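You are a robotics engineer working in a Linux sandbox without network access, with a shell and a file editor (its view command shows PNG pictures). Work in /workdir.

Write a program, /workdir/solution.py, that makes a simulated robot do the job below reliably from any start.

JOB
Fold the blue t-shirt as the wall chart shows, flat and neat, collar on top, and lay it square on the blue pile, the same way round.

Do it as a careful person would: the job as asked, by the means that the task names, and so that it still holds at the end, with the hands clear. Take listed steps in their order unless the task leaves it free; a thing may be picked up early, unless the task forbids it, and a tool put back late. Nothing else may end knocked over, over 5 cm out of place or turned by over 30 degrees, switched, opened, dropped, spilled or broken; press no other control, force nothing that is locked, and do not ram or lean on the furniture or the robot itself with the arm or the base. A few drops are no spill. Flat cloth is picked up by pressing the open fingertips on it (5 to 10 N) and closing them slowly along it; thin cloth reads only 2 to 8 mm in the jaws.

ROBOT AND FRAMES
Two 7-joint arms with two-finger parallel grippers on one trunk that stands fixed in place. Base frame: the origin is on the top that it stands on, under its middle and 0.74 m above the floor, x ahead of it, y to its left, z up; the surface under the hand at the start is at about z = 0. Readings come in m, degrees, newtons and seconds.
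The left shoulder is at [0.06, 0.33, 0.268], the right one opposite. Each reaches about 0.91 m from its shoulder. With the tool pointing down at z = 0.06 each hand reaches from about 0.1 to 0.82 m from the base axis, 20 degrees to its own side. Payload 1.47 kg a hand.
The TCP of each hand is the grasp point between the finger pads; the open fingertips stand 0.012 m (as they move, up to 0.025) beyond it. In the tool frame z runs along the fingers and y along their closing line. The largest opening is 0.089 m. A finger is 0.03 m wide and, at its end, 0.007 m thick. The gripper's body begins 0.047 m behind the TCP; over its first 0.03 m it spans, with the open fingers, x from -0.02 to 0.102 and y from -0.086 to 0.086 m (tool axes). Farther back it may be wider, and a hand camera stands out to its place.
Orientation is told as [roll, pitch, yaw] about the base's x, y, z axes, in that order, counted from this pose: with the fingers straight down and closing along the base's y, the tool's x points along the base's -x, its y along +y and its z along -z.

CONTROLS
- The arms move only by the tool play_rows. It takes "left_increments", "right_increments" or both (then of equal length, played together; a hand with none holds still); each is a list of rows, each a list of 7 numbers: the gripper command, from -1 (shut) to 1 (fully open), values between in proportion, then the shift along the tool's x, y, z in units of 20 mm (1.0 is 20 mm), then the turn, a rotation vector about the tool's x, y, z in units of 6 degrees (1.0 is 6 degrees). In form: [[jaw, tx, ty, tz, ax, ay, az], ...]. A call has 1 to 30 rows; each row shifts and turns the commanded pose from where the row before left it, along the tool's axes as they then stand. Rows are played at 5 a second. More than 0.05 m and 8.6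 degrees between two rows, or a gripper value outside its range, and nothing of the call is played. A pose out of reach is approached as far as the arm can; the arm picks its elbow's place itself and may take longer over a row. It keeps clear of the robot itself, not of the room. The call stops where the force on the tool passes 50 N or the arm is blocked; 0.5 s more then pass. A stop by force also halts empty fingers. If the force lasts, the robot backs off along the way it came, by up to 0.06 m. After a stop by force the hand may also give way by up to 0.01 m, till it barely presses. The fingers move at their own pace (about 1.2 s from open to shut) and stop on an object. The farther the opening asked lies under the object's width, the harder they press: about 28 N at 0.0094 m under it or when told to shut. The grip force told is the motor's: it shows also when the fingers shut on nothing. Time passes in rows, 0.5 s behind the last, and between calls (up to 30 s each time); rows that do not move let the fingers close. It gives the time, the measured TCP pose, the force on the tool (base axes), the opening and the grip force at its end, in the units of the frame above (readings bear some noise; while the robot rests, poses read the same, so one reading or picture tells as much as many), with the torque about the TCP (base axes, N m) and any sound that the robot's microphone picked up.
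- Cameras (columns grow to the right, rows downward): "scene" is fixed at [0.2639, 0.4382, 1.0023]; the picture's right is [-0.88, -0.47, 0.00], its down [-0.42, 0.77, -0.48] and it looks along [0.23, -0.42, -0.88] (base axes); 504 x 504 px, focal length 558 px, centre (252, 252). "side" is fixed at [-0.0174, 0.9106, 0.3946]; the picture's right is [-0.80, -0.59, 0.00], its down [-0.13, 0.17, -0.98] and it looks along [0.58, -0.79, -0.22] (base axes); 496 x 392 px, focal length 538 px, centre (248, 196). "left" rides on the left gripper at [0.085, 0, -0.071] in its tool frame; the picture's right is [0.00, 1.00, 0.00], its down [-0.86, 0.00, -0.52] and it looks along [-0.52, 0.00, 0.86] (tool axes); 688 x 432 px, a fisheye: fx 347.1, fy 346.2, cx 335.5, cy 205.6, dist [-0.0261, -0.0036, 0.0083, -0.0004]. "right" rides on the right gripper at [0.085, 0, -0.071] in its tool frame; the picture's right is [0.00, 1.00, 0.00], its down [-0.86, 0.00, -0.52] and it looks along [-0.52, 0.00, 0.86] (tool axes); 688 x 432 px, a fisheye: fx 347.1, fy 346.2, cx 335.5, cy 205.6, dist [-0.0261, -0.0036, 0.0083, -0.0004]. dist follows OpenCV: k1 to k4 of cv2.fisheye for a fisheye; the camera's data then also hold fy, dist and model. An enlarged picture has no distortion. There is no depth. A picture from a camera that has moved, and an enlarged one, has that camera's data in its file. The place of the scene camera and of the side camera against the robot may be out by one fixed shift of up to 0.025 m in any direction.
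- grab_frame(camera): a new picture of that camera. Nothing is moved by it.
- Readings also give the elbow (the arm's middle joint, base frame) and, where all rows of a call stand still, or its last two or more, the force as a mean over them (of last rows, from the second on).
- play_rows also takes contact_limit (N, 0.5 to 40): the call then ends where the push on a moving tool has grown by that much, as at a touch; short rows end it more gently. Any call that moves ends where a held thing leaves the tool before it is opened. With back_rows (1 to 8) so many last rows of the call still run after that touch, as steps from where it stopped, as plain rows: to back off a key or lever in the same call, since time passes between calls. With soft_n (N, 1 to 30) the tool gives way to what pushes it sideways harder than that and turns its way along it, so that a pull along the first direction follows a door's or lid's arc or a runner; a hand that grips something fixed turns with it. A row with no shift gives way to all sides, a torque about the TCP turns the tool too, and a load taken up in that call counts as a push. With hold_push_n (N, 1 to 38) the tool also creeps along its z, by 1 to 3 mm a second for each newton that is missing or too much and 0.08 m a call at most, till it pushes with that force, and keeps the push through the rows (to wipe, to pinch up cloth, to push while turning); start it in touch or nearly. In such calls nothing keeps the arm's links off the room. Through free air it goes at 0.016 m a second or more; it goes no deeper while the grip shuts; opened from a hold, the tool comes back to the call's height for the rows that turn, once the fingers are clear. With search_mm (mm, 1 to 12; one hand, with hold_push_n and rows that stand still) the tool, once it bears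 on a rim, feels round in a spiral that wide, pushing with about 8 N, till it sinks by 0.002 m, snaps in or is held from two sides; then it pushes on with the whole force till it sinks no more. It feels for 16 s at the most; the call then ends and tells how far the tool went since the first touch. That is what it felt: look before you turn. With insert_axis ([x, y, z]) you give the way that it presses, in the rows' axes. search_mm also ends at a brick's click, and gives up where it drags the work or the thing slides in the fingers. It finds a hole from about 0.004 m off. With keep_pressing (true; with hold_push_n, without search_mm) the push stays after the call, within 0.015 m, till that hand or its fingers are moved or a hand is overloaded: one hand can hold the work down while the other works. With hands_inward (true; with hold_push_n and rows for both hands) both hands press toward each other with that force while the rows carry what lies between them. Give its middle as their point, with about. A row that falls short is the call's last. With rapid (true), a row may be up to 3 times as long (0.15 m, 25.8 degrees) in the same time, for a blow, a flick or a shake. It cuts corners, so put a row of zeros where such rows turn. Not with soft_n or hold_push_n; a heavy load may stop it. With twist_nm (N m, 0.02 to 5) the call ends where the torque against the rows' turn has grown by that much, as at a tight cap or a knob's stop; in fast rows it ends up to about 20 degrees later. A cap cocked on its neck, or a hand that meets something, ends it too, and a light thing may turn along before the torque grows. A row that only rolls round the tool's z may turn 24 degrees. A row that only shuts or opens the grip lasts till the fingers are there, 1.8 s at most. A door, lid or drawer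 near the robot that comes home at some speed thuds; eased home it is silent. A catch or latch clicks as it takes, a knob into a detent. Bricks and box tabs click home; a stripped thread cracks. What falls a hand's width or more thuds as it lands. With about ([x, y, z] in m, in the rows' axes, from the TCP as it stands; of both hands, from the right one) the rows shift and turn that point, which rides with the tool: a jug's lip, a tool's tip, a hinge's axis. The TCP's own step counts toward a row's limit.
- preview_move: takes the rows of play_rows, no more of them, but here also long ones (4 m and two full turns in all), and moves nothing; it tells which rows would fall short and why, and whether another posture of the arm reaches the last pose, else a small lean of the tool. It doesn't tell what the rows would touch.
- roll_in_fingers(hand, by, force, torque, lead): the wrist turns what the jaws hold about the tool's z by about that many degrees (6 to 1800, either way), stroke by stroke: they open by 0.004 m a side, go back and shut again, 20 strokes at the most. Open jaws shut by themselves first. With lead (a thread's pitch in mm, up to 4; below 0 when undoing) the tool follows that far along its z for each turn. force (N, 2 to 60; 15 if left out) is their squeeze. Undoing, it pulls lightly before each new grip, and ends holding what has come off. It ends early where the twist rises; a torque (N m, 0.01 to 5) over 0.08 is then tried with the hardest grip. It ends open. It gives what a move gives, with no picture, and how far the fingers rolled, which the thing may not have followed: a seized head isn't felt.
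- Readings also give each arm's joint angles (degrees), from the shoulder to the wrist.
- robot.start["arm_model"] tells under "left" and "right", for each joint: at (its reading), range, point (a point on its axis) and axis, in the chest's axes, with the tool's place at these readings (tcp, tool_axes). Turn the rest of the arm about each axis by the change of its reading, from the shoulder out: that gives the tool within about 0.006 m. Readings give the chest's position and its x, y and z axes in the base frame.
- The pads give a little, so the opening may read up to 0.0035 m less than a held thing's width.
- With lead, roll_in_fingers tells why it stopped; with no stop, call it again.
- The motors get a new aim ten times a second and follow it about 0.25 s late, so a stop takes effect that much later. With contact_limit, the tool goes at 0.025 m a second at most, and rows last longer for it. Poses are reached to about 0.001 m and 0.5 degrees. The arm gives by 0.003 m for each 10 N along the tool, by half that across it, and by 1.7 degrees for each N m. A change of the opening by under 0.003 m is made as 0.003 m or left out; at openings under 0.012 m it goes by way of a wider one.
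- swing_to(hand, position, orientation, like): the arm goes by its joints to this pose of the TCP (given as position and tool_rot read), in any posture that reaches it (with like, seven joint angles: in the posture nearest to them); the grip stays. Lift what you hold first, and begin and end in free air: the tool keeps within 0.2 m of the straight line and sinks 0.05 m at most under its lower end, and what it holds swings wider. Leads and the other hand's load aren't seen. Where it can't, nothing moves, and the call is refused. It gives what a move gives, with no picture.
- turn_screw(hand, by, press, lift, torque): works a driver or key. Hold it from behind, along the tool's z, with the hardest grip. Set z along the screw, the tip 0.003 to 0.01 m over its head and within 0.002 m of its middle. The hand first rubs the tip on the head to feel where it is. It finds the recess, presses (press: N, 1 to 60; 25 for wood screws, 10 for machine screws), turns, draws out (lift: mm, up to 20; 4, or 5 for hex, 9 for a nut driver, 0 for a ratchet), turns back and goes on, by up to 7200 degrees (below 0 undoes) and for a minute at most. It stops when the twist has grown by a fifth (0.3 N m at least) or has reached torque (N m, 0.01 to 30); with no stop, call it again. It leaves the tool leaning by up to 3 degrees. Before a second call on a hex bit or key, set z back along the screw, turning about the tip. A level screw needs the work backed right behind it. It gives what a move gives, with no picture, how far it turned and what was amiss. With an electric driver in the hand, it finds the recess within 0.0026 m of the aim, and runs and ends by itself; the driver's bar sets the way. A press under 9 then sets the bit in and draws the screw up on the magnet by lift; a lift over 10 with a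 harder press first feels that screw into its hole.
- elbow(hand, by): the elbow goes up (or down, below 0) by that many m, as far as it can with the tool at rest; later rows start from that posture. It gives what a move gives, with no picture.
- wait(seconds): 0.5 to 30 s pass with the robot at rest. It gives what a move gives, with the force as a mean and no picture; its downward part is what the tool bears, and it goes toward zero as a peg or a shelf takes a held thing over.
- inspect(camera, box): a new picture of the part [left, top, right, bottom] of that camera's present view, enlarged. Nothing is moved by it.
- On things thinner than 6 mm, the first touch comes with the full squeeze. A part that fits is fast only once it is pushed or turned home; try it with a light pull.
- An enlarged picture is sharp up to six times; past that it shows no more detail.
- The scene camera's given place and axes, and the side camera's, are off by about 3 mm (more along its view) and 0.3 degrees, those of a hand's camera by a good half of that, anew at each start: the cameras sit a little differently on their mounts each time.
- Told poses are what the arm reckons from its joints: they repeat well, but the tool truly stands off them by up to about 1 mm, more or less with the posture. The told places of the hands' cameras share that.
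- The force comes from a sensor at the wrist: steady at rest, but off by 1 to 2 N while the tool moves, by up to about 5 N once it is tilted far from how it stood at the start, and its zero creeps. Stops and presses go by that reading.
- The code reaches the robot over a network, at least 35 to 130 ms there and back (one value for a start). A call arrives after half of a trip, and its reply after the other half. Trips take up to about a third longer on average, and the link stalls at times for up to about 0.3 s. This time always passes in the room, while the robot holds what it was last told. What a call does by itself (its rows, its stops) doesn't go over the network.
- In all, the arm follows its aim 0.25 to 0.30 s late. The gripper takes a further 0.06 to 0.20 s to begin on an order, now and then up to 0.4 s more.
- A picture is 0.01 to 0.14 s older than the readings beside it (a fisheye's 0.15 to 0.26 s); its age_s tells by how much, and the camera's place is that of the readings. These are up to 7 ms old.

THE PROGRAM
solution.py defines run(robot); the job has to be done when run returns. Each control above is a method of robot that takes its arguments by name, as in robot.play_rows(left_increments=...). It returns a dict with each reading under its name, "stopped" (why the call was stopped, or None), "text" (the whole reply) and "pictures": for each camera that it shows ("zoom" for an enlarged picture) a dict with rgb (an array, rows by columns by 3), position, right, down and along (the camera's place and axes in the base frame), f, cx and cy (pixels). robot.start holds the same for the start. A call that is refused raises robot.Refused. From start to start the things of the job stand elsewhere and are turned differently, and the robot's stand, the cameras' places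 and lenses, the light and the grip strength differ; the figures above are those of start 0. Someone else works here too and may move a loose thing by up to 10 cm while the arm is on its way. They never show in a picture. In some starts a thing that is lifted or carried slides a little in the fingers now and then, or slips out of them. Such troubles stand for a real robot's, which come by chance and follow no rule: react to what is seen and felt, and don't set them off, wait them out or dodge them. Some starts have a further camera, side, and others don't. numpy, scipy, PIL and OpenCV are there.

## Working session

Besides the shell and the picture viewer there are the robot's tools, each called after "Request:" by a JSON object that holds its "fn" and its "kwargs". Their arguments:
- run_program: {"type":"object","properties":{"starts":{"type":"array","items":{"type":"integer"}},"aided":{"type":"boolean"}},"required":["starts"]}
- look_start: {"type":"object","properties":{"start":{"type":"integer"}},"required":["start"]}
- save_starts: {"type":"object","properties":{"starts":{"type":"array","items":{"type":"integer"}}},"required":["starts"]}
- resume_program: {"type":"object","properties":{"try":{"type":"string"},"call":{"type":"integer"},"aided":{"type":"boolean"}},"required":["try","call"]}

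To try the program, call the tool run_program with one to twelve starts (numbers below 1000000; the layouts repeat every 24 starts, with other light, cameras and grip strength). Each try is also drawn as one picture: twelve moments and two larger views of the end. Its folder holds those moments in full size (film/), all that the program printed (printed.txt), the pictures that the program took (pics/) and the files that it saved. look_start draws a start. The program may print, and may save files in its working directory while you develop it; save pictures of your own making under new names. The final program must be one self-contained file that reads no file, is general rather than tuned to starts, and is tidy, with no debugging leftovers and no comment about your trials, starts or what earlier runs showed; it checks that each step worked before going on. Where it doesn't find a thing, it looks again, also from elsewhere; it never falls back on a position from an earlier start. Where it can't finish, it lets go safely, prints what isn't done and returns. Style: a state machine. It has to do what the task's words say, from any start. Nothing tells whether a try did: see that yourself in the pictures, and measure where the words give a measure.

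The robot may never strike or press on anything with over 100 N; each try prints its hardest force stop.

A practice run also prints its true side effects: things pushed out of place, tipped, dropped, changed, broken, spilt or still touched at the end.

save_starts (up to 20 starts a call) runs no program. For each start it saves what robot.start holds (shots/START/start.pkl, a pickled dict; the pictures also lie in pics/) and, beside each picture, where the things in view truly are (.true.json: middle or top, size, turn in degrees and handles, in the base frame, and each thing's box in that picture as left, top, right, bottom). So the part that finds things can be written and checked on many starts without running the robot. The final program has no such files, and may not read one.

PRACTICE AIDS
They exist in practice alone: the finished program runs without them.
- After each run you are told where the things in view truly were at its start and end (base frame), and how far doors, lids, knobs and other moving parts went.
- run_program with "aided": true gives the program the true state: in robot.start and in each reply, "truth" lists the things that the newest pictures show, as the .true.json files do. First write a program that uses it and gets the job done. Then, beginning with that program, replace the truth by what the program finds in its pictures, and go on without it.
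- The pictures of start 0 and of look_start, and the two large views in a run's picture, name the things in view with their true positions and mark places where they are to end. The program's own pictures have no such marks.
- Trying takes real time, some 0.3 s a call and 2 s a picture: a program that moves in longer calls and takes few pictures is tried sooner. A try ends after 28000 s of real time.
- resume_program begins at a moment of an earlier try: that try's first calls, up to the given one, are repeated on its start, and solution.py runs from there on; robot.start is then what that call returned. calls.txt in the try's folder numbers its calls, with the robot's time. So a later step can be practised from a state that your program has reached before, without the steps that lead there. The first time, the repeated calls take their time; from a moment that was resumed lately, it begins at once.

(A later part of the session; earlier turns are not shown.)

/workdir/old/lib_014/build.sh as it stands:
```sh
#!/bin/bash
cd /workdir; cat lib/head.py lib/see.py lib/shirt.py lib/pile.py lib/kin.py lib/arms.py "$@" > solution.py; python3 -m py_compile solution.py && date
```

```bash
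cd /workdir; ls; wc -l lib/*.py solution.py; cat lib/build.sh; cat t6.py
```

```text
__pycache__
e1.py
e2.py
e3.py
e4.py
fz.py
lg.py
lib
log.txt
old
pics
runs
shots
solution.py
sq.py
start0
t.py
t10.py
t11.py
t12.py
t13.py
t14.py
t15.py
t16.py
t17.py
t18.py
t19.py
t2.py
t20.py
t21.py
t22.py
t23.py
t24.py
t25.py
t3.py
t4.py
t5.py
t6.py
t7.py
t8.py
t9.py
v
x.py
z.py
   186 lib/arms.py
   108 lib/base.py
    29 lib/cam.py
    34 lib/dev.py
    37 lib/e15.py
    32 lib/e17.py
    40 lib/e19.py
   207 lib/exp.py
    57 lib/head.py
   418 lib/job1.py
   444 lib/job2.py
   423 lib/job2core.py
   506 lib/job3.py
   509 lib/job4.py
   176 lib/kin.py
    62 lib/mock.py
    13 lib/mont.py
   229 lib/moves.py
    41 lib/pile.py
    34 lib/runs.py
     3 lib/s.py
   111 lib/see.py
    89 lib/shape.py
   111 lib/shirt.py
    34 lib/vis.py
  1420 solution.py
  5353 total
#!/bin/bash
cd /workdir; cat lib/head.py lib/see.py lib/shirt.py lib/pile.py lib/kin.py lib/moves.py lib/arms.py "$@" > solution.py; python3 -m py_compile solution.py && date
import sys,os,time
from lib.mock import *
from lib.dev import *
def test(n):
    P=program(); S={}
    look=P.Job.look
    def mylook(self,over,*a):
        f1=sys._getframe(1); f2=f1.f_back; last=self.done[-1]; name=f1.f_code.co_name; S['ink']=None
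        if name=='lay':
            fr=f1.f_locals['frame']
            if last=='string': poly=placed([(-0.02,-0.02),(0.25,-0.07),(0.44,-0.03),(0.46,0.0),(0.25,0.07),(-0.02,0.02)],fr)
            elif last=='spread':
                h=Hold(np.array([0.02,0.14]),np.array([0.32,-0.225])); q=h(resample(WHOLE,0.01))
                if h(np.array([[LENGTH,0]]))[0,0]<0: q[:,0]*=-1
                q[:,0]=np.maximum(q[:,0],-0.01); poly=placed(q*[1,1 if n%2 else -1],fr)
            else:
                pose,up=f2.f_locals['expected']; pose=pose+[.005,-.004,1.5]
                poly=placed(shape_with(ALL_FOLDS) if last=='hem' else np.minimum(WHOLE,[0.33,1]) if last=='top' else WHOLE,pose)
                if up: S['ink']=pose
        elif name in('fold_side','draw','fold_hem'): poly=placed(shape_with(self.folds),self.pose)
        else: poly=S.get('poly')
        S['poly']=poly
        look(self,over,*a)
        if S['ink'] is not None: self.view.gold=filled(placed(rectangle([.05,.09])+WORD,S['ink']))
    P.Job.look=mylook; P.Job.follow_pile=lambda self,p:None
    fp=P.find_pile; true=find_pile(View(survey(n)[:2],0.04)); P.find_pile=lambda v,l=None:true.copy()
    if os.path.exists('log.txt'): os.remove('log.txt')
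    t=time.time(); M=Mock(n,lambda M:S['poly'])
    try: P.run(M)
    except Exception: pass
    print('=====',n,round(time.time()-t),'s',round(M.t),'sim')
    L=[l for l in open('log.txt') if not l.startswith(('#','LOOK','END'))]
    if len(sys.argv)==2: print(''.join(re.sub(' +',' ',l)[:200].rstrip()+'\n' for l in L[:70]))
    else:
        out=[]
        for l in L:
            w=l.split(); g=re.findall(r'\[[^\]]*\]',l)
            if not w: continue
            if w[0]=='STRING': out.append('str')
            elif w[0]=='RELAY': out.append(w[1]+(g[2] if w[1][-1]=='*' else ''))
            elif w[0]=='FOLD': out.append(' '.join(w[1:4 if w[1]=='side' else 2]))
            elif w[0] in('DRAW','SHIFT'): out.append(l.strip())
            elif w[0] in('TURN','UNFINISHED','ONPILE'): out.append(w[0])
            elif w[0] in('Traceback',): out.append(''.join(L[-5:]))
        print(re.sub(' +',' ',' | '.join(out[:22])).replace('0.','.'),flush=True)
d=f'/tmp/mock{os.getpid()}'; os.makedirs(d,exist_ok=True); os.chdir(d)
for n in sys.argv[1:]: test(int(n))
```

```bash
cd /workdir; cat lib/job4.py
```

```text
MOST_STEPS = 20
EYE_HEIGHT = 0.56
VANTAGES = (("left", (0.34, 0.18)), ("right", (0.34, -0.18)), ("left", (0.45, 0.35)), ("right", (0.5, -0.05)))
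CLOTH_HEIGHTS = (0.01, 0.006, 0.006, 0.003)
CREASES = np.array([0.089, 0.087])
SPANS = {"hem": 0.265, "top": 0.4, "side": 0.28}


class Job:
    """A state machine: each state is a method that does one step and returns the next state."""

    def __init__(self, robot):
        self.arms = Arms(robot)
        self.room = self.table = self.pile = None
        self.expected = None
        self.released = []
        self.done = [None, None]
        self.scores = []
        self.berthed = 0
        self.ruled_out = set()
        self.folds = ALL_FOLDS

    # Looking

    def pictures(self, hand, over):
        """Two pictures, ahead and down, from one point high above the table, and that point."""
        eye = np.array([*over, EYE_HEIGHT])
        if self.room is not None:
            near = length(GRID - SHOULDER[hand][:2])[..., 0] < 0.46
            spots = GRID[near & (self.room.from_tall > 0.13) & (GRID[..., 0] > 0.28) & (SIDE[hand] * GRID[..., 1] > 0.03)]
            if len(spots):
                eye[:2] = spots[np.argmin(length(spots - eye[:2]))]
        self.arms.rest()
        pictures = []
        for lean in (36, 8):
            self.arms.move({hand: [*(eye - tool_axes(0, (lean, 0)) @ CAMERA_ON_HAND), 0, lean, 0]}, rest=1)
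            pictures.append(self.arms.picture(hand))
        self.arms.rest()
        return pictures, np.array(pictures[-1]["position"])

    def follow_pile(self, pictures):
        self.pile = find_pile(View(pictures, PILE_TOP - 0.002), self.pile)
        if np.linalg.norm(self.pile[:2] - self.table.pile[:2]) > 0.025:
            log("PILE MOVED", self.table.pile, self.pile)  #DEV
            self.table = Table(self.room, self.pile)

    def look(self, over):
        """Find the pile and the shirt, from above the place over or else from elsewhere."""
        for hand, spot in (("left", over), *VANTAGES[1:]):
            pictures, eye = self.pictures(hand, spot)
            if self.done[-1] != "pile":
                self.follow_pile(pictures)
            self.view, self.hidden = View(pictures, CLOTH_HEIGHTS[len(self.folds)]), shadow_of(self.pile, eye)
            found = pieces(ndimage.binary_opening(self.view.cloth & ~self.hidden & (self.room.from_tall > -0.03)))
            if found and area(found[0]) > 0.004:
                break
        else:
            found = [filled(placed(rectangle(FOLDED - 0.04), self.pile))]
        self.shirt = Outline(found[0])
        self.ruled_out.clear()
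        self.note()  #DEV

    def note(self):  #DEV
        T = [t for t in self.arms.now.get('truth', []) if t['name'] == 'blue t-shirt']  #DEV
        log("LOOK", self.arms.n, "pile", self.pile, "area", round(self.shirt.area, 4), *([T[0]['own_corners'], T[0]['neck'], T[0]['lies_open'], T[0]['top_z']] if T else []))  #DEV

    def tip(self, pose, way, low=-1.0, high=1.0):
        """The point of the rim that stands out farthest this way in the frame pose, among those with x from low to high."""
        rim = local(self.shirt.pts, pose)
        return rim[np.argmax(rim @ unit(way) - ((rim[:, 0] < low) | (rim[:, 0] > high)))]

    def edge(self, pose, point, way):
        """Where the cloth ends on the line through point along way, in the frame pose."""
        off = local(self.shirt.pts, pose) - point
        return point + np.multiply(way, (off @ way)[np.argmax(off @ way - 10 * np.maximum(np.abs(off @ turned(way, 90)) - 0.004, 0))])

    def flank(self, pose, side, low, high):
        """How far the cloth reaches to one side, at every centimetre from low to high."""
        return np.array([side * self.edge(pose, (u, 0), (0, side))[1] for u in np.arange(low, high, 0.01)])

    def inward(self, point):
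        return unit(GRID[self.shirt.mask & (length(GRID - point)[..., 0] < 0.035)].mean(0) - point)

    def box(self, turn):
        """The cloth's upright box, headed about as turn: the pose of the middle of its near end, and its length and width."""
        turn += (cv2.minAreaRect(self.shirt.pts.astype(np.float32))[2] - turn + 45) % 90 - 45
        low, high = np.percentile(local(self.shirt.pts, [0, 0, turn]), [1, 99], axis=0)
        pose = np.array([*turned([low[0], 0], turn), turn])
        left, right = (np.median(self.flank(pose, side, 0.02, max(high[0] - low[0] - 0.05, 0.03))) for side in (1, -1))
        return np.array([*placed((0, (left - right) / 2), pose), turn]), np.array([high[0] - low[0], left + right])

    def on_pile(self, point):
        return bool(np.all(np.abs(local(point, self.pile)) < FOLDED / 2))

    # Choosing and doing

    def choose(self, options, least=-0.5):
        """The best of the options (score, paths, ...) that the arms can carry out, or None."""
        for option in sorted(options, key=lambda option: -option[0])[:16]:
            if option[0] > least and self.arms.can(option[1]):
                return option
        return None

    def choose_way(self, ways):
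        option = self.choose([(spare, paths) for paths, spare in ways], -0.008)
        log("   way", np.round(most(ways), 3), option and (np.round(option[0], 3), *[np.round(q[[0, -1], 3:]).tolist() for q in option[1].values()]))  #DEV
        return option and option[1]

    def step(self, name):
        if len(self.done) > MOST_STEPS:
            raise Unfinished("the shirt does not lie neatly folded on the pile after many attempts")
        self.done.append(name)

    def instead_of(self, state, other):
        """The state to go on with when no way was found for a state: the other one or, if that has none either, starting afresh."""
        self.ruled_out.add(state)
        return self.string_out if other in self.ruled_out else other

    def transfer(self, paths, legs, way, wipe, gap=0.024, thick=THIN):
        """Take the cloth, carry it through the legs (stages, ease, step) of the paths and let go; tells whether it stayed in the hands."""
        self.arms.take(paths, thick)
        for stages, ease, step in legs:
            self.arms.carry(paths, stages, ease=ease, step=step)
        del self.room.barred[:1]
        self.released = [q[-1, :2] for q in paths.values()]
        return self.arms.let_go(paths, way, wipe, gap)

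    def lay(self, paths, frame):
        self.folds = ALL_FOLDS
        self.transfer(paths, [(slice(2, 4), 5, 0.045), (slice(4, None), 3, 0.04)], -toward(frame[2]), 0.02 * (len(paths) - 1))
        self.look(placed((0.2, 0), frame))

    def check(self):
        """The state that tests the shirt, by the folds made so far."""
        return self.judge if self.folds == ALL_FOLDS else self.check_folds if self.folds else self.check_packet

    def prospect(self, poses, folds):
        return np.maximum(self.table.worth(poses, folds), self.table.after_draw(poses, folds))

    # States: finding the shirt and getting it flat

    def survey(self):
        """Map the table with both hand cameras and find the pile and the shirt."""
        bare, blue = np.zeros((2, *CELLS), bool)
        for count, (hand, spot) in enumerate(VANTAGES):
            pictures, eye = self.pictures(hand, spot)
            view = View(pictures)
            bare |= view.bare
            blue |= view.cloth & grown(view.bare & (length(GRID - eye[:2])[..., 0] < 0.33), 0.12)
            self.room = Room(bare, blue)
            self.pile = find_pile(View(pictures, PILE_TOP - 0.002), self.pile)
            if count and self.pile is not None:
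                break
        else:
            raise Unfinished("no blue pile was found, so the shirt was left as it lay")
        self.table = Table(self.room, self.pile)
        self.look(VANTAGES[0][1])
        return self.judge

    def judge(self):
        """Tell from the outline how the shirt lies, and what it needs next."""
        self.folds = ALL_FOLDS
        fits = self.shirt.find(SHIRT) if self.shirt.area > 0.065 else []
        score, self.pose = fits[0] if fits else (0.0, None)
        self.scores.append(score)
        if score < 0.245:
            span = length(self.shirt.pts[::4, None] - self.shirt.pts[::4]).max()
            log("JUDGE unknown", fits[:1], round(span, 3))  #DEV
            strung = [name == "string" for name in self.done[:-6:-1] + [None]].index(False)
            return self.spread if span > (np.inf, 0.465, 0.465, 0.42, 0.3, 0)[strung] else self.string_out
        ink = local(GRID[self.shirt.mask & (self.view.gold | self.view.red)], self.pose)
        on_chest = np.all(np.abs(ink - WORD - [0.015, 0]) < [0.055, 0.06], 1).sum()
        self.face_up = bool(on_chest > 40 and on_chest > 0.7 * len(ink))
        self.sure = len(ink) > 40 or score > 0.68
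        if not self.sure and self.expected is not None and abs(wrap(self.expected[0][2] - self.pose[2])) < 45:
            self.face_up, self.sure = self.expected[1], True
        self.hems = {side: self.tip(self.pose, (-1, side)) for side in (1, -1)}
        self.sleeves = {side: self.tip(self.pose, (0.2, side), low=0.22) for side in (1, -1)}
        self.hem_miss = {side: np.linalg.norm(self.hems[side] - HEM * [1, side]) for side in (1, -1)}
        match, (u, v) = self.shirt.match(SHIRT, self.pose, 0.012), SHIRT.pts.T
        parts = [match[part].mean() for part in (u < 0.004, (u < 0.23) & (v > 0.15), (u < 0.23) & (v < -0.15), u > 0.405)]
        reach = min(abs(self.sleeves[side][1]) for side in (1, -1))
        tries = np.clip(self.berthed - 1, 0, 3)
        log("JUDGE", round(score, 2), self.pose, "up" if self.face_up else "down", self.sure, len(ink), "parts", np.round(parts, 2), "hems", *self.hems.values(), "sleeves", *self.sleeves.values())  #DEV
        flat = min(parts) > 0.7 - 0.08 * tries and max(self.hem_miss.values()) < 0.035 and reach > (0.175 if tries < 2 else 0.15)
        if flat and not self.face_up:
            shortfall = self.table.berths[ALL_FOLDS][1][0] - self.prospect(self.pose, ALL_FOLDS)
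            log("   shortfall", round(shortfall, 3))  #DEV
            if shortfall < 0.025 or self.berthed or self.done[-1] == "draw":
                return self.fold_side
        return self.relay

    def string_out(self):
        """Lift the shirt by one tip and lay it out in a line, so that another tip comes to lie at the far end."""
        rim, mask = self.shirt.pts, self.shirt.mask
        sharp = 1 - ndimage.gaussian_filter(mask.astype(np.float32), 0.014 / CELL)[cell(rim)]
        sharp += 0.6 * length(rim - self.shirt.middle)[:, 0] - 0.3 * (distance_to(self.hidden)[cell(rim)] < 0.04) - 0.3 * (self.room.from_tall[cell(rim)] < 0.07)
        if self.released:
            sharp += 4 * np.min([length(rim - point)[:, 0] for point in self.released], 0)
        self.step("string")
        self.scores, self.berthed = [], 0
        stages = lay_stages(0.5, 0.01)
        shape = [(0, -0.03), (0.25, -0.08), (0.5, -0.05), (0.5, 0.05), (0.25, 0.08), (0, 0.03)]
        spots = {hand: self.table.spots(shape, -SIDE[hand] * np.arange(30, 151, 10.0), [(hand, stages[0, :2], 0.7), (hand, (0, 0), 0.74)]) for hand in HANDS}
        for _ in range(8):
            tip = rim[np.argmax(sharp)]
            inward = self.inward(tip)
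            point = tip + 0.02 * inward
            pinch = pinch_at(point, (0, 0), PILE_TOP + 0.04) if self.on_pile(point) else pinch_at(point, inward, 0.005)
            first = np.array([*pinch, [*self.shirt.middle, 0.28]])
            options = []
            for hand, (frames, fit) in spots.items():
                p = np.concatenate([np.broadcast_to(first, (len(frames), 3, 3)), in_frames(frames, stages)], 1)
                bearing = bearing_of(hand, p, np.zeros(p.shape[:-1] + (2,)))
                turn = heading(inward) + 90 + (bearing - bearing[:, 1:2]) * (np.arange(6) > 1)
                again = graspable(self.room, np.c_[frames[:, :2] + 0.24 * toward(frames[:, 2]), frames[:, 2] + 90], (0, SIDE[hand] * 0.23), 0.0)
                for paths, spare in lone_paths(self.room, hand, p, turn, sides=ANY_SIDE):
                    score = overall(spare, fit, again) - 3e-5 * np.abs(np.abs(frames[:, 2]) - 90) + 0.002 * SIDE[hand]
                    options += [(score[k], {hand: paths[hand][k]}, frames[k]) for k in np.argsort(-score)[[0, len(score) // 8]]]
            if option := self.choose(options):
                break
            sharp[length(rim - tip)[:, 0] < 0.05] -= 10
        else:
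            raise Unfinished("no hand can reach the shirt")
        _, paths, frame = option
        log("STRING", *paths, tip, frame, round(option[0], 3))  #DEV
        self.expected = None
        self.lay(paths, frame)
        return self.judge

    def can_take(self, ends, inward):
        left, right = (np.array(pinch_at(end, way)) for end, way in zip(ends, inward))
        return most(pair_paths(self.room, left, right, np.full(2, line_of(heading(ends[0] - ends[1]))), sides=ANY_SIDE)) > 0.003

    def lay_spots(self, shape, half, side):
        """Frames in which cloth of this shape can be laid from two points 2 * half apart, and its room in them."""
        ends = ((lay_stages(shape[:, 0].max())[0, 0], 0.8), (0, 0.82))
        reached = [(hand, (x, side * SIDE[hand] * half), far) for hand in HANDS for x, far in ends]
        return self.table.spots(shape * [1, side], np.arange(0, 201, 10.0) - 90 * side, reached, keep=8)

    def lay_options(self, ends, inward, hang, side, frames, *wishes, span=0.0, crosswise=0.0):
        """Ways to lift the cloth by two ends and draw it down flat in one of the frames, the left hand on this side of its x.

        The hands move at least span apart. crosswise is the toll for each hand that shuts along the line between the hands.
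        """
        width, middle, line = np.linalg.norm(ends[0] - ends[1]), ends.mean(0), line_of(heading(ends[0] - ends[1]))
        shares = np.array([0, 0, 0.3, 1, 1, 1])
        first = [[*middle, 0.003], [*middle, 0.003], [*(middle + 0.7 * (self.shirt.middle - middle)), 0.6 * hang]]
        middles = np.concatenate([np.broadcast_to(first, (len(frames), 3, 3)), in_frames(frames, lay_stages(hang))], 1)
        lines = line + (line_of(frames[:, 2:] + 90 * side) - line) * shares
        out = np.dstack([toward(lines) * (width + max(span - width, 0) * shares[:, None]) / 2, 0 * lines])
        left, right = middles + out, middles - out
        for p, way in zip((left, right), inward):
            p[:, 0, :2] -= way * GAP / 2
        tail = self.room.from_loose[cell(in_frames(frames, [(hang + 0.06, y, 0) for y in (-0.15, 0, 0.15)]))].min(-1) + 0.015
        options = []
        for paths, spare in pair_paths(self.room, left, right, lines, sides=ANY_SIDE):
            score = overall(spare, tail, *wishes) - 3e-5 * np.abs(lines[:, -1] - 90)
            score -= crosswise * sum(np.abs(np.sin(np.radians(q[:, 1, 3] - line))) for q in paths.values())
            options += [(score[k], {hand: q[k] for hand, q in paths.items()}, frames[k]) for k in np.argsort(-score)[[0, len(score) // 16]]]
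< truncated lines 263-268 >
...index(np.argmax(length(rim[:, None] - rim)), (len(rim), len(rim))))]
        inward = np.array([self.inward(tip) for tip in tips])
        ends = tips + 0.02 * inward
        half = np.linalg.norm(tips[0] - tips[1]) / 2
        shape = np.array([(-0.02, -half), (0.31, -0.14), (0.31, 0.14), (-0.02, half)])
        options = [option for order in ([0, 1], [1, 0]) if self.can_take(ends[order], inward[order]) for side in (1, -1)
                   for option in self.lay_options(ends[order], inward[order], 0.31, side, *self.lay_spots(shape, half, side))]
        if not (option := self.choose(options)):
            return self.string_out
        score, paths, frame = option
        log("RELAY spread", *ends, frame, round(score, 3))  #DEV
        self.step("spread")
        self.expected = None
        self.lay(paths, frame)
        return self.judge

    def grips(self):
        """The pairs of tips that the shirt could be lifted by, the best first, each with a cost: how little it promises."""
        score = self.scores[-1]
        sleeve_miss = {side: np.linalg.norm(self.sleeves[side] - SLEEVE * [1, side]) for side in (1, -1)}
        hem_span = np.linalg.norm(self.hems[1] - self.hems[-1])
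        pairs = [(1.5 * sum(self.hem_miss.values()) + 0.1 * (not 0.28 < hem_span < 0.34) + 0.04 * (score < 0.5), "hem", self.hems[1], self.hems[-1]),
                 (0.5 * sum(sleeve_miss.values()) + (0.06 if score > 0.62 else -0.03), "top", self.sleeves[1], self.sleeves[-1])]
        pairs += [(self.hem_miss[side] + 0.5 * sleeve_miss[side], "side", self.hems[side], self.sleeves[side]) for side in (1, -1)]
        grips = []
        for cost, name, *tips in pairs:
            tips = placed(tips, self.pose)
            again = all(any(np.linalg.norm(tip - point) < 0.06 for point in self.released) for tip in tips)
            if np.linalg.norm(tips[0] - tips[1]) > 0.18:
                grips.append((cost + 0.12 * (again and score < 0.8) + 0.025 * self.done[-4:].count(name), name, tips))
        return sorted(grips, key=lambda grip: grip[0])

    def relay_options(self, name, ends, inward):
        """Ways to lay the shirt down again from these two ends: anywhere or, if it comes to lie face down, in a berth."""
        hold = Hold(*local(ends, self.pose))
        shape = np.maximum(hold(shape_with(ALL_FOLDS) if name == "hem" else WHOLE), [-0.02, -1])
        berths, worth = self.table.berths[ALL_FOLDS]
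        for side in (1, -1):
            face_up = self.face_up != (hold.sense * side < 0)
            frames, fit = self.lay_spots(shape, max(np.linalg.norm(ends[0] - ends[1]), SPANS[name]) / 2, side)
            corner = (0.017, (BODY - 0.017) * (1 if face_up else -1))
            plans = [(False, frames, fit, np.maximum(graspable(self.room, hold.laid(frames, side), corner, BODY), -0.08))]
            if name != "top" and not face_up:
                plans.append((True, hold.frames(berths, side), *2 * [worth - worth[0] + 0.03]))
            for final, *plan in plans:
                found = self.lay_options(ends, inward, shape[:, 0].max(), side, *plan, span=SPANS[name], crosswise=0.015 * (name == "hem"))
                log("   option", name, side, final, round(found[0][0], 3), found[0][2])  #DEV
                for score, paths, frame in found:
                    yield score - 0.06 * (name != "top" and not final), paths, frame, name, final, (hold.laid(frame, side), face_up)

    def relay(self):
        """Lift the shirt by the best pair of corners and lay it again, flatter, and at last face down in a berth."""
        scores = self.scores
        if len(scores) > 9 or len(scores) > 2 and max(scores[-2:]) < min(max(scores[:-2]) + 0.05, 0.5):
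            return self.string_out
        options = []
        for cost, name, tips in self.grips():
            if options and 0.04 - cost < max(option[0] for option in options) - 0.02:
                break
            log("   grip", name, round(cost, 3))  #DEV
            inward = np.array([self.inward(tip) for tip in tips])
            ends = tips + 0.024 * inward
            for order in ([0, 1], [1, 0]):
                if self.can_take(ends[order], inward[order]):
                    options += [(score - cost, *rest) for score, *rest in self.relay_options(name, ends[order], inward[order])]
        if not (option := self.choose(options, -0.6)):
            return self.instead_of(self.relay, self.draw) if scores[-1] > 0.5 else self.string_out
        score, paths, frame, name, final, expected = option
        log("RELAY", name + "*" * final, paths["left"][1, :2], paths["right"][1, :2], frame, round(score, 3), "expect", expected, "turns", *[np.round(q[[0, -1], 3:]).tolist() for q in paths.values()])  #DEV
        self.step(name)
        self.berthed = (self.berthed + 1) * final
        self.expected = expected if self.sure else None
        self.lay(paths, frame)
        return self.judge

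    # States: folding

    def side_options(self, side):
        """Ways to take one side by hem and sleeve and to lay it over, so that the shirt gets the pile's width."""
        hem = self.tip(self.pose, (-0.5, side), high=0.06) * [1, side] + [0.017, -SIDE_BITE]
        sleeve = self.tip(self.pose, (0, side), 0.27, 0.35) * [1, side] - [0, SIDE_BITE + 0.004]
        creases, tops = CREASES, (0.016, 0.018)
        if -side not in self.folds:
            made = [np.median(self.flank(self.pose, -side, low, low + 0.1)) for low in (0.02, 0.26)]
            creases, tops = CREASES + np.clip(0.6 * (CREASES - [0, 0.003] - made), -0.006, 0.006), (0.016, 0.025)
        slack = [0.003, 0.005 if sleeve[1] > 0.19 else -0.004]
        for v in np.arange(sleeve[1], min(sleeve[1], 0.165) - 0.001, -0.01):
            ways = side_fold(self.room, self.pose, side, (hem, (sleeve[0], v)), 2 * creases - [BODY - SIDE_BITE, v] + slack, tops)
            if most(ways) > 0.005:
                break
        onward = self.prospect(self.pose, without(self.folds, side))
        log("   side", side, hem, sleeve, round(v, 3), creases, np.round([most(ways), onward], 3))  #DEV
        return [(spare + onward, paths, side) for paths, spare in ways if spare > -0.005]

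    def fold_side(self):
        """Fold one side in with its sleeve."""
        option = self.choose([option for side in without(self.folds, HEM_FOLD) for option in self.side_options(side)], -np.inf)
        if not option:
            return self.draw
        _, paths, side = option
        log("FOLD side", side, round(option[0], 3), *[np.round(q[[0, -1], 3:]).tolist() for q in paths.values()])  #DEV
        self.step("fold")
        self.transfer(paths, [(slice(2, None), 2, 0.03)], toward(self.pose[2] - 90 * side), 0.025, gap=0.028)
        self.folds, self.scores, self.berthed = without(self.folds, side), [], 0
        self.look(middle_of(self.pose))
        return self.check_folds

    def check_folds(self):
        """Find the partly folded shirt near its last pose; go on with it if the sides folded so far lie straight along their creases."""
        self.released, self.expected = [], None
        was = self.pose  #DEV
        open_sides = without(self.folds, HEM_FOLD)
        pattern = Pattern(shape_with(self.folds)[1:])
        fits = [self.shirt.settle(pattern, self.pose + [dx, dy, 0]) for dx in (-0.02, 0, 0.02) for dy in (-0.02, 0, 0.02)]
        self.pose = max(fits, key=lambda fit: self.shirt.score(pattern, fit))
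        if open_sides:
            self.pose = self.shirt.settle(pattern, self.pose, open_sides[0] * pattern.pts[:, 1] > 0.01 - CREASE)
        flanks = [self.flank(self.pose, side, 0.02, 0.385) for side in (1, -1) if side not in self.folds]
        size = self.box(self.pose[2])[1]
        log("CHECK", self.folds, self.pose, "moved", local(self.pose[:2], was), size, round(float(self.shirt.score(pattern, self.pose)), 2), *[np.round(f[::4] * 1000).astype(int) for f in flanks])  #DEV
        if np.abs(np.array(flanks) - CREASE).max() > 0.024 or size[0] < LENGTH - 0.04 or not open_sides and abs(size[1] - 2 * CREASE) > 0.018:
            return self.judge
        return self.fold_side if open_sides else self.fold_hem

    def leading_edges(self):
        """The ways that the shirt can be drawn, each with two points on whose lines along that way it is taken."""
        wide = {side: BODY - 0.017 if side in self.folds else CREASE - (HEM_INSET if self.folds else PACKET_INSET) for side in (1, -1)}
        edges = [((-1, 0), [(0.3, wide[1]), (0.3, -wide[-1])])]
        if not self.folds:
            return edges + [((0, side), [(FOLD_AT + 0.17, 0), (FOLD_AT + 0.022, 0)]) for side in (1, -1)]
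        edges += [((1, 0), [(0.3, min(wide[1], 0.11)), (0.3, -min(wide[-1], 0.11))])]
        return edges + [((0, side), [(0.31 if side in self.folds else 0.35, 0), (0.02, 0)]) for side in (1, -1)]

    def draw(self):
        """Slide the shirt, by its leading edge, to where the next step can be made."""
        give_up = self.instead_of(self.draw, self.relay if self.folds == ALL_FOLDS else self.string_out)
        if self.done[-3:] == ["draw"] * 3:
            return give_up
        shape, middle = shape_with(self.folds), np.array([LENGTH / 2, 0])
        pivot = (shape.min(0) + shape.max(0)) / 2 * [1, 0]
        far, aside, turn = (v.ravel() for v in np.meshgrid(np.arange(0.03, 0.25, 0.03), np.arange(-45, 46, 15.0), np.arange(-30, 31, 7.5)))
        options = []
        for way, points in self.leading_edges():
            shifts = far[:, None] * toward(heading(way) + aside)
            moves = shifts[:, None] + turned(shape - pivot, turn[:, None]) - (shape - pivot)
            targets = np.c_[placed(pivot + shifts - turned(pivot, turn), self.pose), self.pose[2] + turn]
            good = np.all(moves @ way > 0.5 * length(moves)[..., 0], 1) & (self.table.fit(shape, targets) > min(self.table.fit(shape, self.pose), 0) - 0.01)
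            if not good.any():
                continue
            grips = [self.edge(self.pose, point, way) - np.multiply(way, HEM_BITE) for point in points]
            toll = 0.02 * far + 1e-4 * (np.abs(turn) + np.abs(aside) / 3) + 0.005 * (way[0] > 0)
            worth = self.prospect(targets[good], self.folds) - toll[good]
            for paths, spare in draw_ways(self.room, self.pose, targets[good], grips, way):
                score = worth + 0.2 * np.minimum(spare, 0.02) - (spare < 0)
                options += [(score[k], {hand: q[k] for hand, q in paths.items()}, targets[good][k], way) for k in np.argsort(-score)[[0, len(score) // 8]]]
        if not (option := self.choose(options)):
            return give_up
        score, paths, target, way = option
        log("DRAW", way, self.pose, target, round(score, 3))  #DEV
        self.step("draw")
        self.transfer(paths, [(slice(2, None), 2, 0.025)], turned(way, target[2]), 0.022)
        self.pose, self.expected = target, (target, self.face_up)
        self.look(placed(pivot, target))
        return self.check()

    def fold_hem(self):
        """Fold the hem up to the collar."""
        pose, size = self.box(self.pose[2])
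        starts = [self.edge(pose, (0, side * (np.median(self.flank(pose, side, 0.015, 0.06)) - HEM_INSET)), (-1, 0)) + [HEM_BITE, 0] for side in (1, -1)]
        across = np.subtract(*(np.median(self.flank(pose, side, size[0] - 0.12, size[0] - 0.05)) for side in (1, -1))) / 2
        end = np.clip(2 * size[0] - LENGTH, size[0] - 0.012, size[0] + 0.003)
        if not (paths := self.choose_way(hem_fold(self.room, pose, starts, (end, across)))):
            return self.draw
        log("FOLD hem", size, *starts, round(end, 3), round(across, 3))  #DEV
        self.step("fold")
        self.transfer(paths, [(slice(2, None), 2, 0.035)], toward(pose[2]), 0.025, gap=0.02)
        self.pose, self.folds = pose, ()
        self.look(placed((FOLD_AT + PACKET[0] / 2, 0), pose))
        return self.check_packet

    def check_packet(self):
        """Find the folded shirt; go on with it if it is square and of the right size."""
        self.released, self.expected = [], None
        fold, self.size = self.box(self.pose[2])
        out = np.max(np.abs(local(self.shirt.pts, fold) - [self.size[0] / 2, 0]) - self.size / 2)
        fill = self.shirt.area / self.size.prod()
        log("PACKET", fold, "at", local(fold[:2], self.pose), self.size, "out", round(out, 3), "fill", round(fill, 3))  #DEV
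        self.pose = np.array([*placed((-FOLD_AT, 0), fold), fold[2]])
        if np.abs(self.size - PACKET).max() > 0.02 or out > 0.014 or fill < 0.88 or self.on_pile(self.shirt.middle):
            return self.judge
        return self.onto_pile

    def onto_pile(self):
        """Turn the folded shirt over onto the pile."""
        self.follow_pile(self.pictures("right", self.pile[:2])[0])
        starts = [self.edge(self.pose, (FOLD_AT, side * (self.size[1] / 2 - PACKET_INSET)), (-1, 0)) + [PACKET_BITE, 0] for side in (1, -1)]
        if not (paths := self.choose_way(turn_over(self.room, self.pose, self.pile, self.size, starts))):
            return self.draw
        log("TURN", self.pose, self.pile)  #DEV
        self.step("pile")
        if self.transfer(paths, [(slice(2, None), 4, 0.048)], -toward(self.pile[2]), 0.008, gap=0.022, thick=0.005):
            return self.check_pile
        self.look(self.shirt.middle)
        return self.check_packet

    def check_pile(self):
        """Measure how the shirt lies on the pile; if it is off, take it down to fold it anew."""
        view = View(self.pictures("right", self.pile[:2])[0], PILE_TOP + 0.016)
        offs = [np.r_[local(pose[:2], self.pile) - PRINT_ON_PILE, wrap(pose[2] - self.pile[2])] for pose in prints(view)]
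        rim = local(Outline(pieces(view.cloth & (length(GRID - self.pile[:2])[..., 0] < 0.25))[0]).pts, self.pile)
        log("END", [t for t in self.arms.now.get('truth', []) if 't-shirt' in t['name']])  #DEV
        log("ONPILE", offs, rim.min(0), rim.max(0))  #DEV
        return None  #DEV
        if any(np.all(np.abs(off) < [0.02, 0.02, 8]) for off in offs) and np.max(np.abs(rim) - FOLDED / 2) < 0.02:
            return None
        self.look(self.pile[:2])
        return self.string_out

    def recover(self, faults):
        """Let go of whatever is held and look anew; the next step keeps clear of the grips that went wrong."""
        self.arms.let_go([hand for hand in HANDS if self.arms.gap[hand] < OPEN] or HANDS)
        self.room.barred += faults
        self.released = []
        self.look(self.shirt.middle)
        self.step("recover")
        return self.check()


def run(robot):
    job = Job(robot)
    state = job.survey
    try:
        while state:
            try:
                state = state()
            except Mishap as mishap:
                log("MISHAP", mishap)  #DEV
                state = job.recover(mishap.args)
    except Unfinished as reason:
        print("Not done:", reason)
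        log("UNFINISHED", reason)  #DEV
    except Exception: import traceback; log(traceback.format_exc()); raise  #DEV
```

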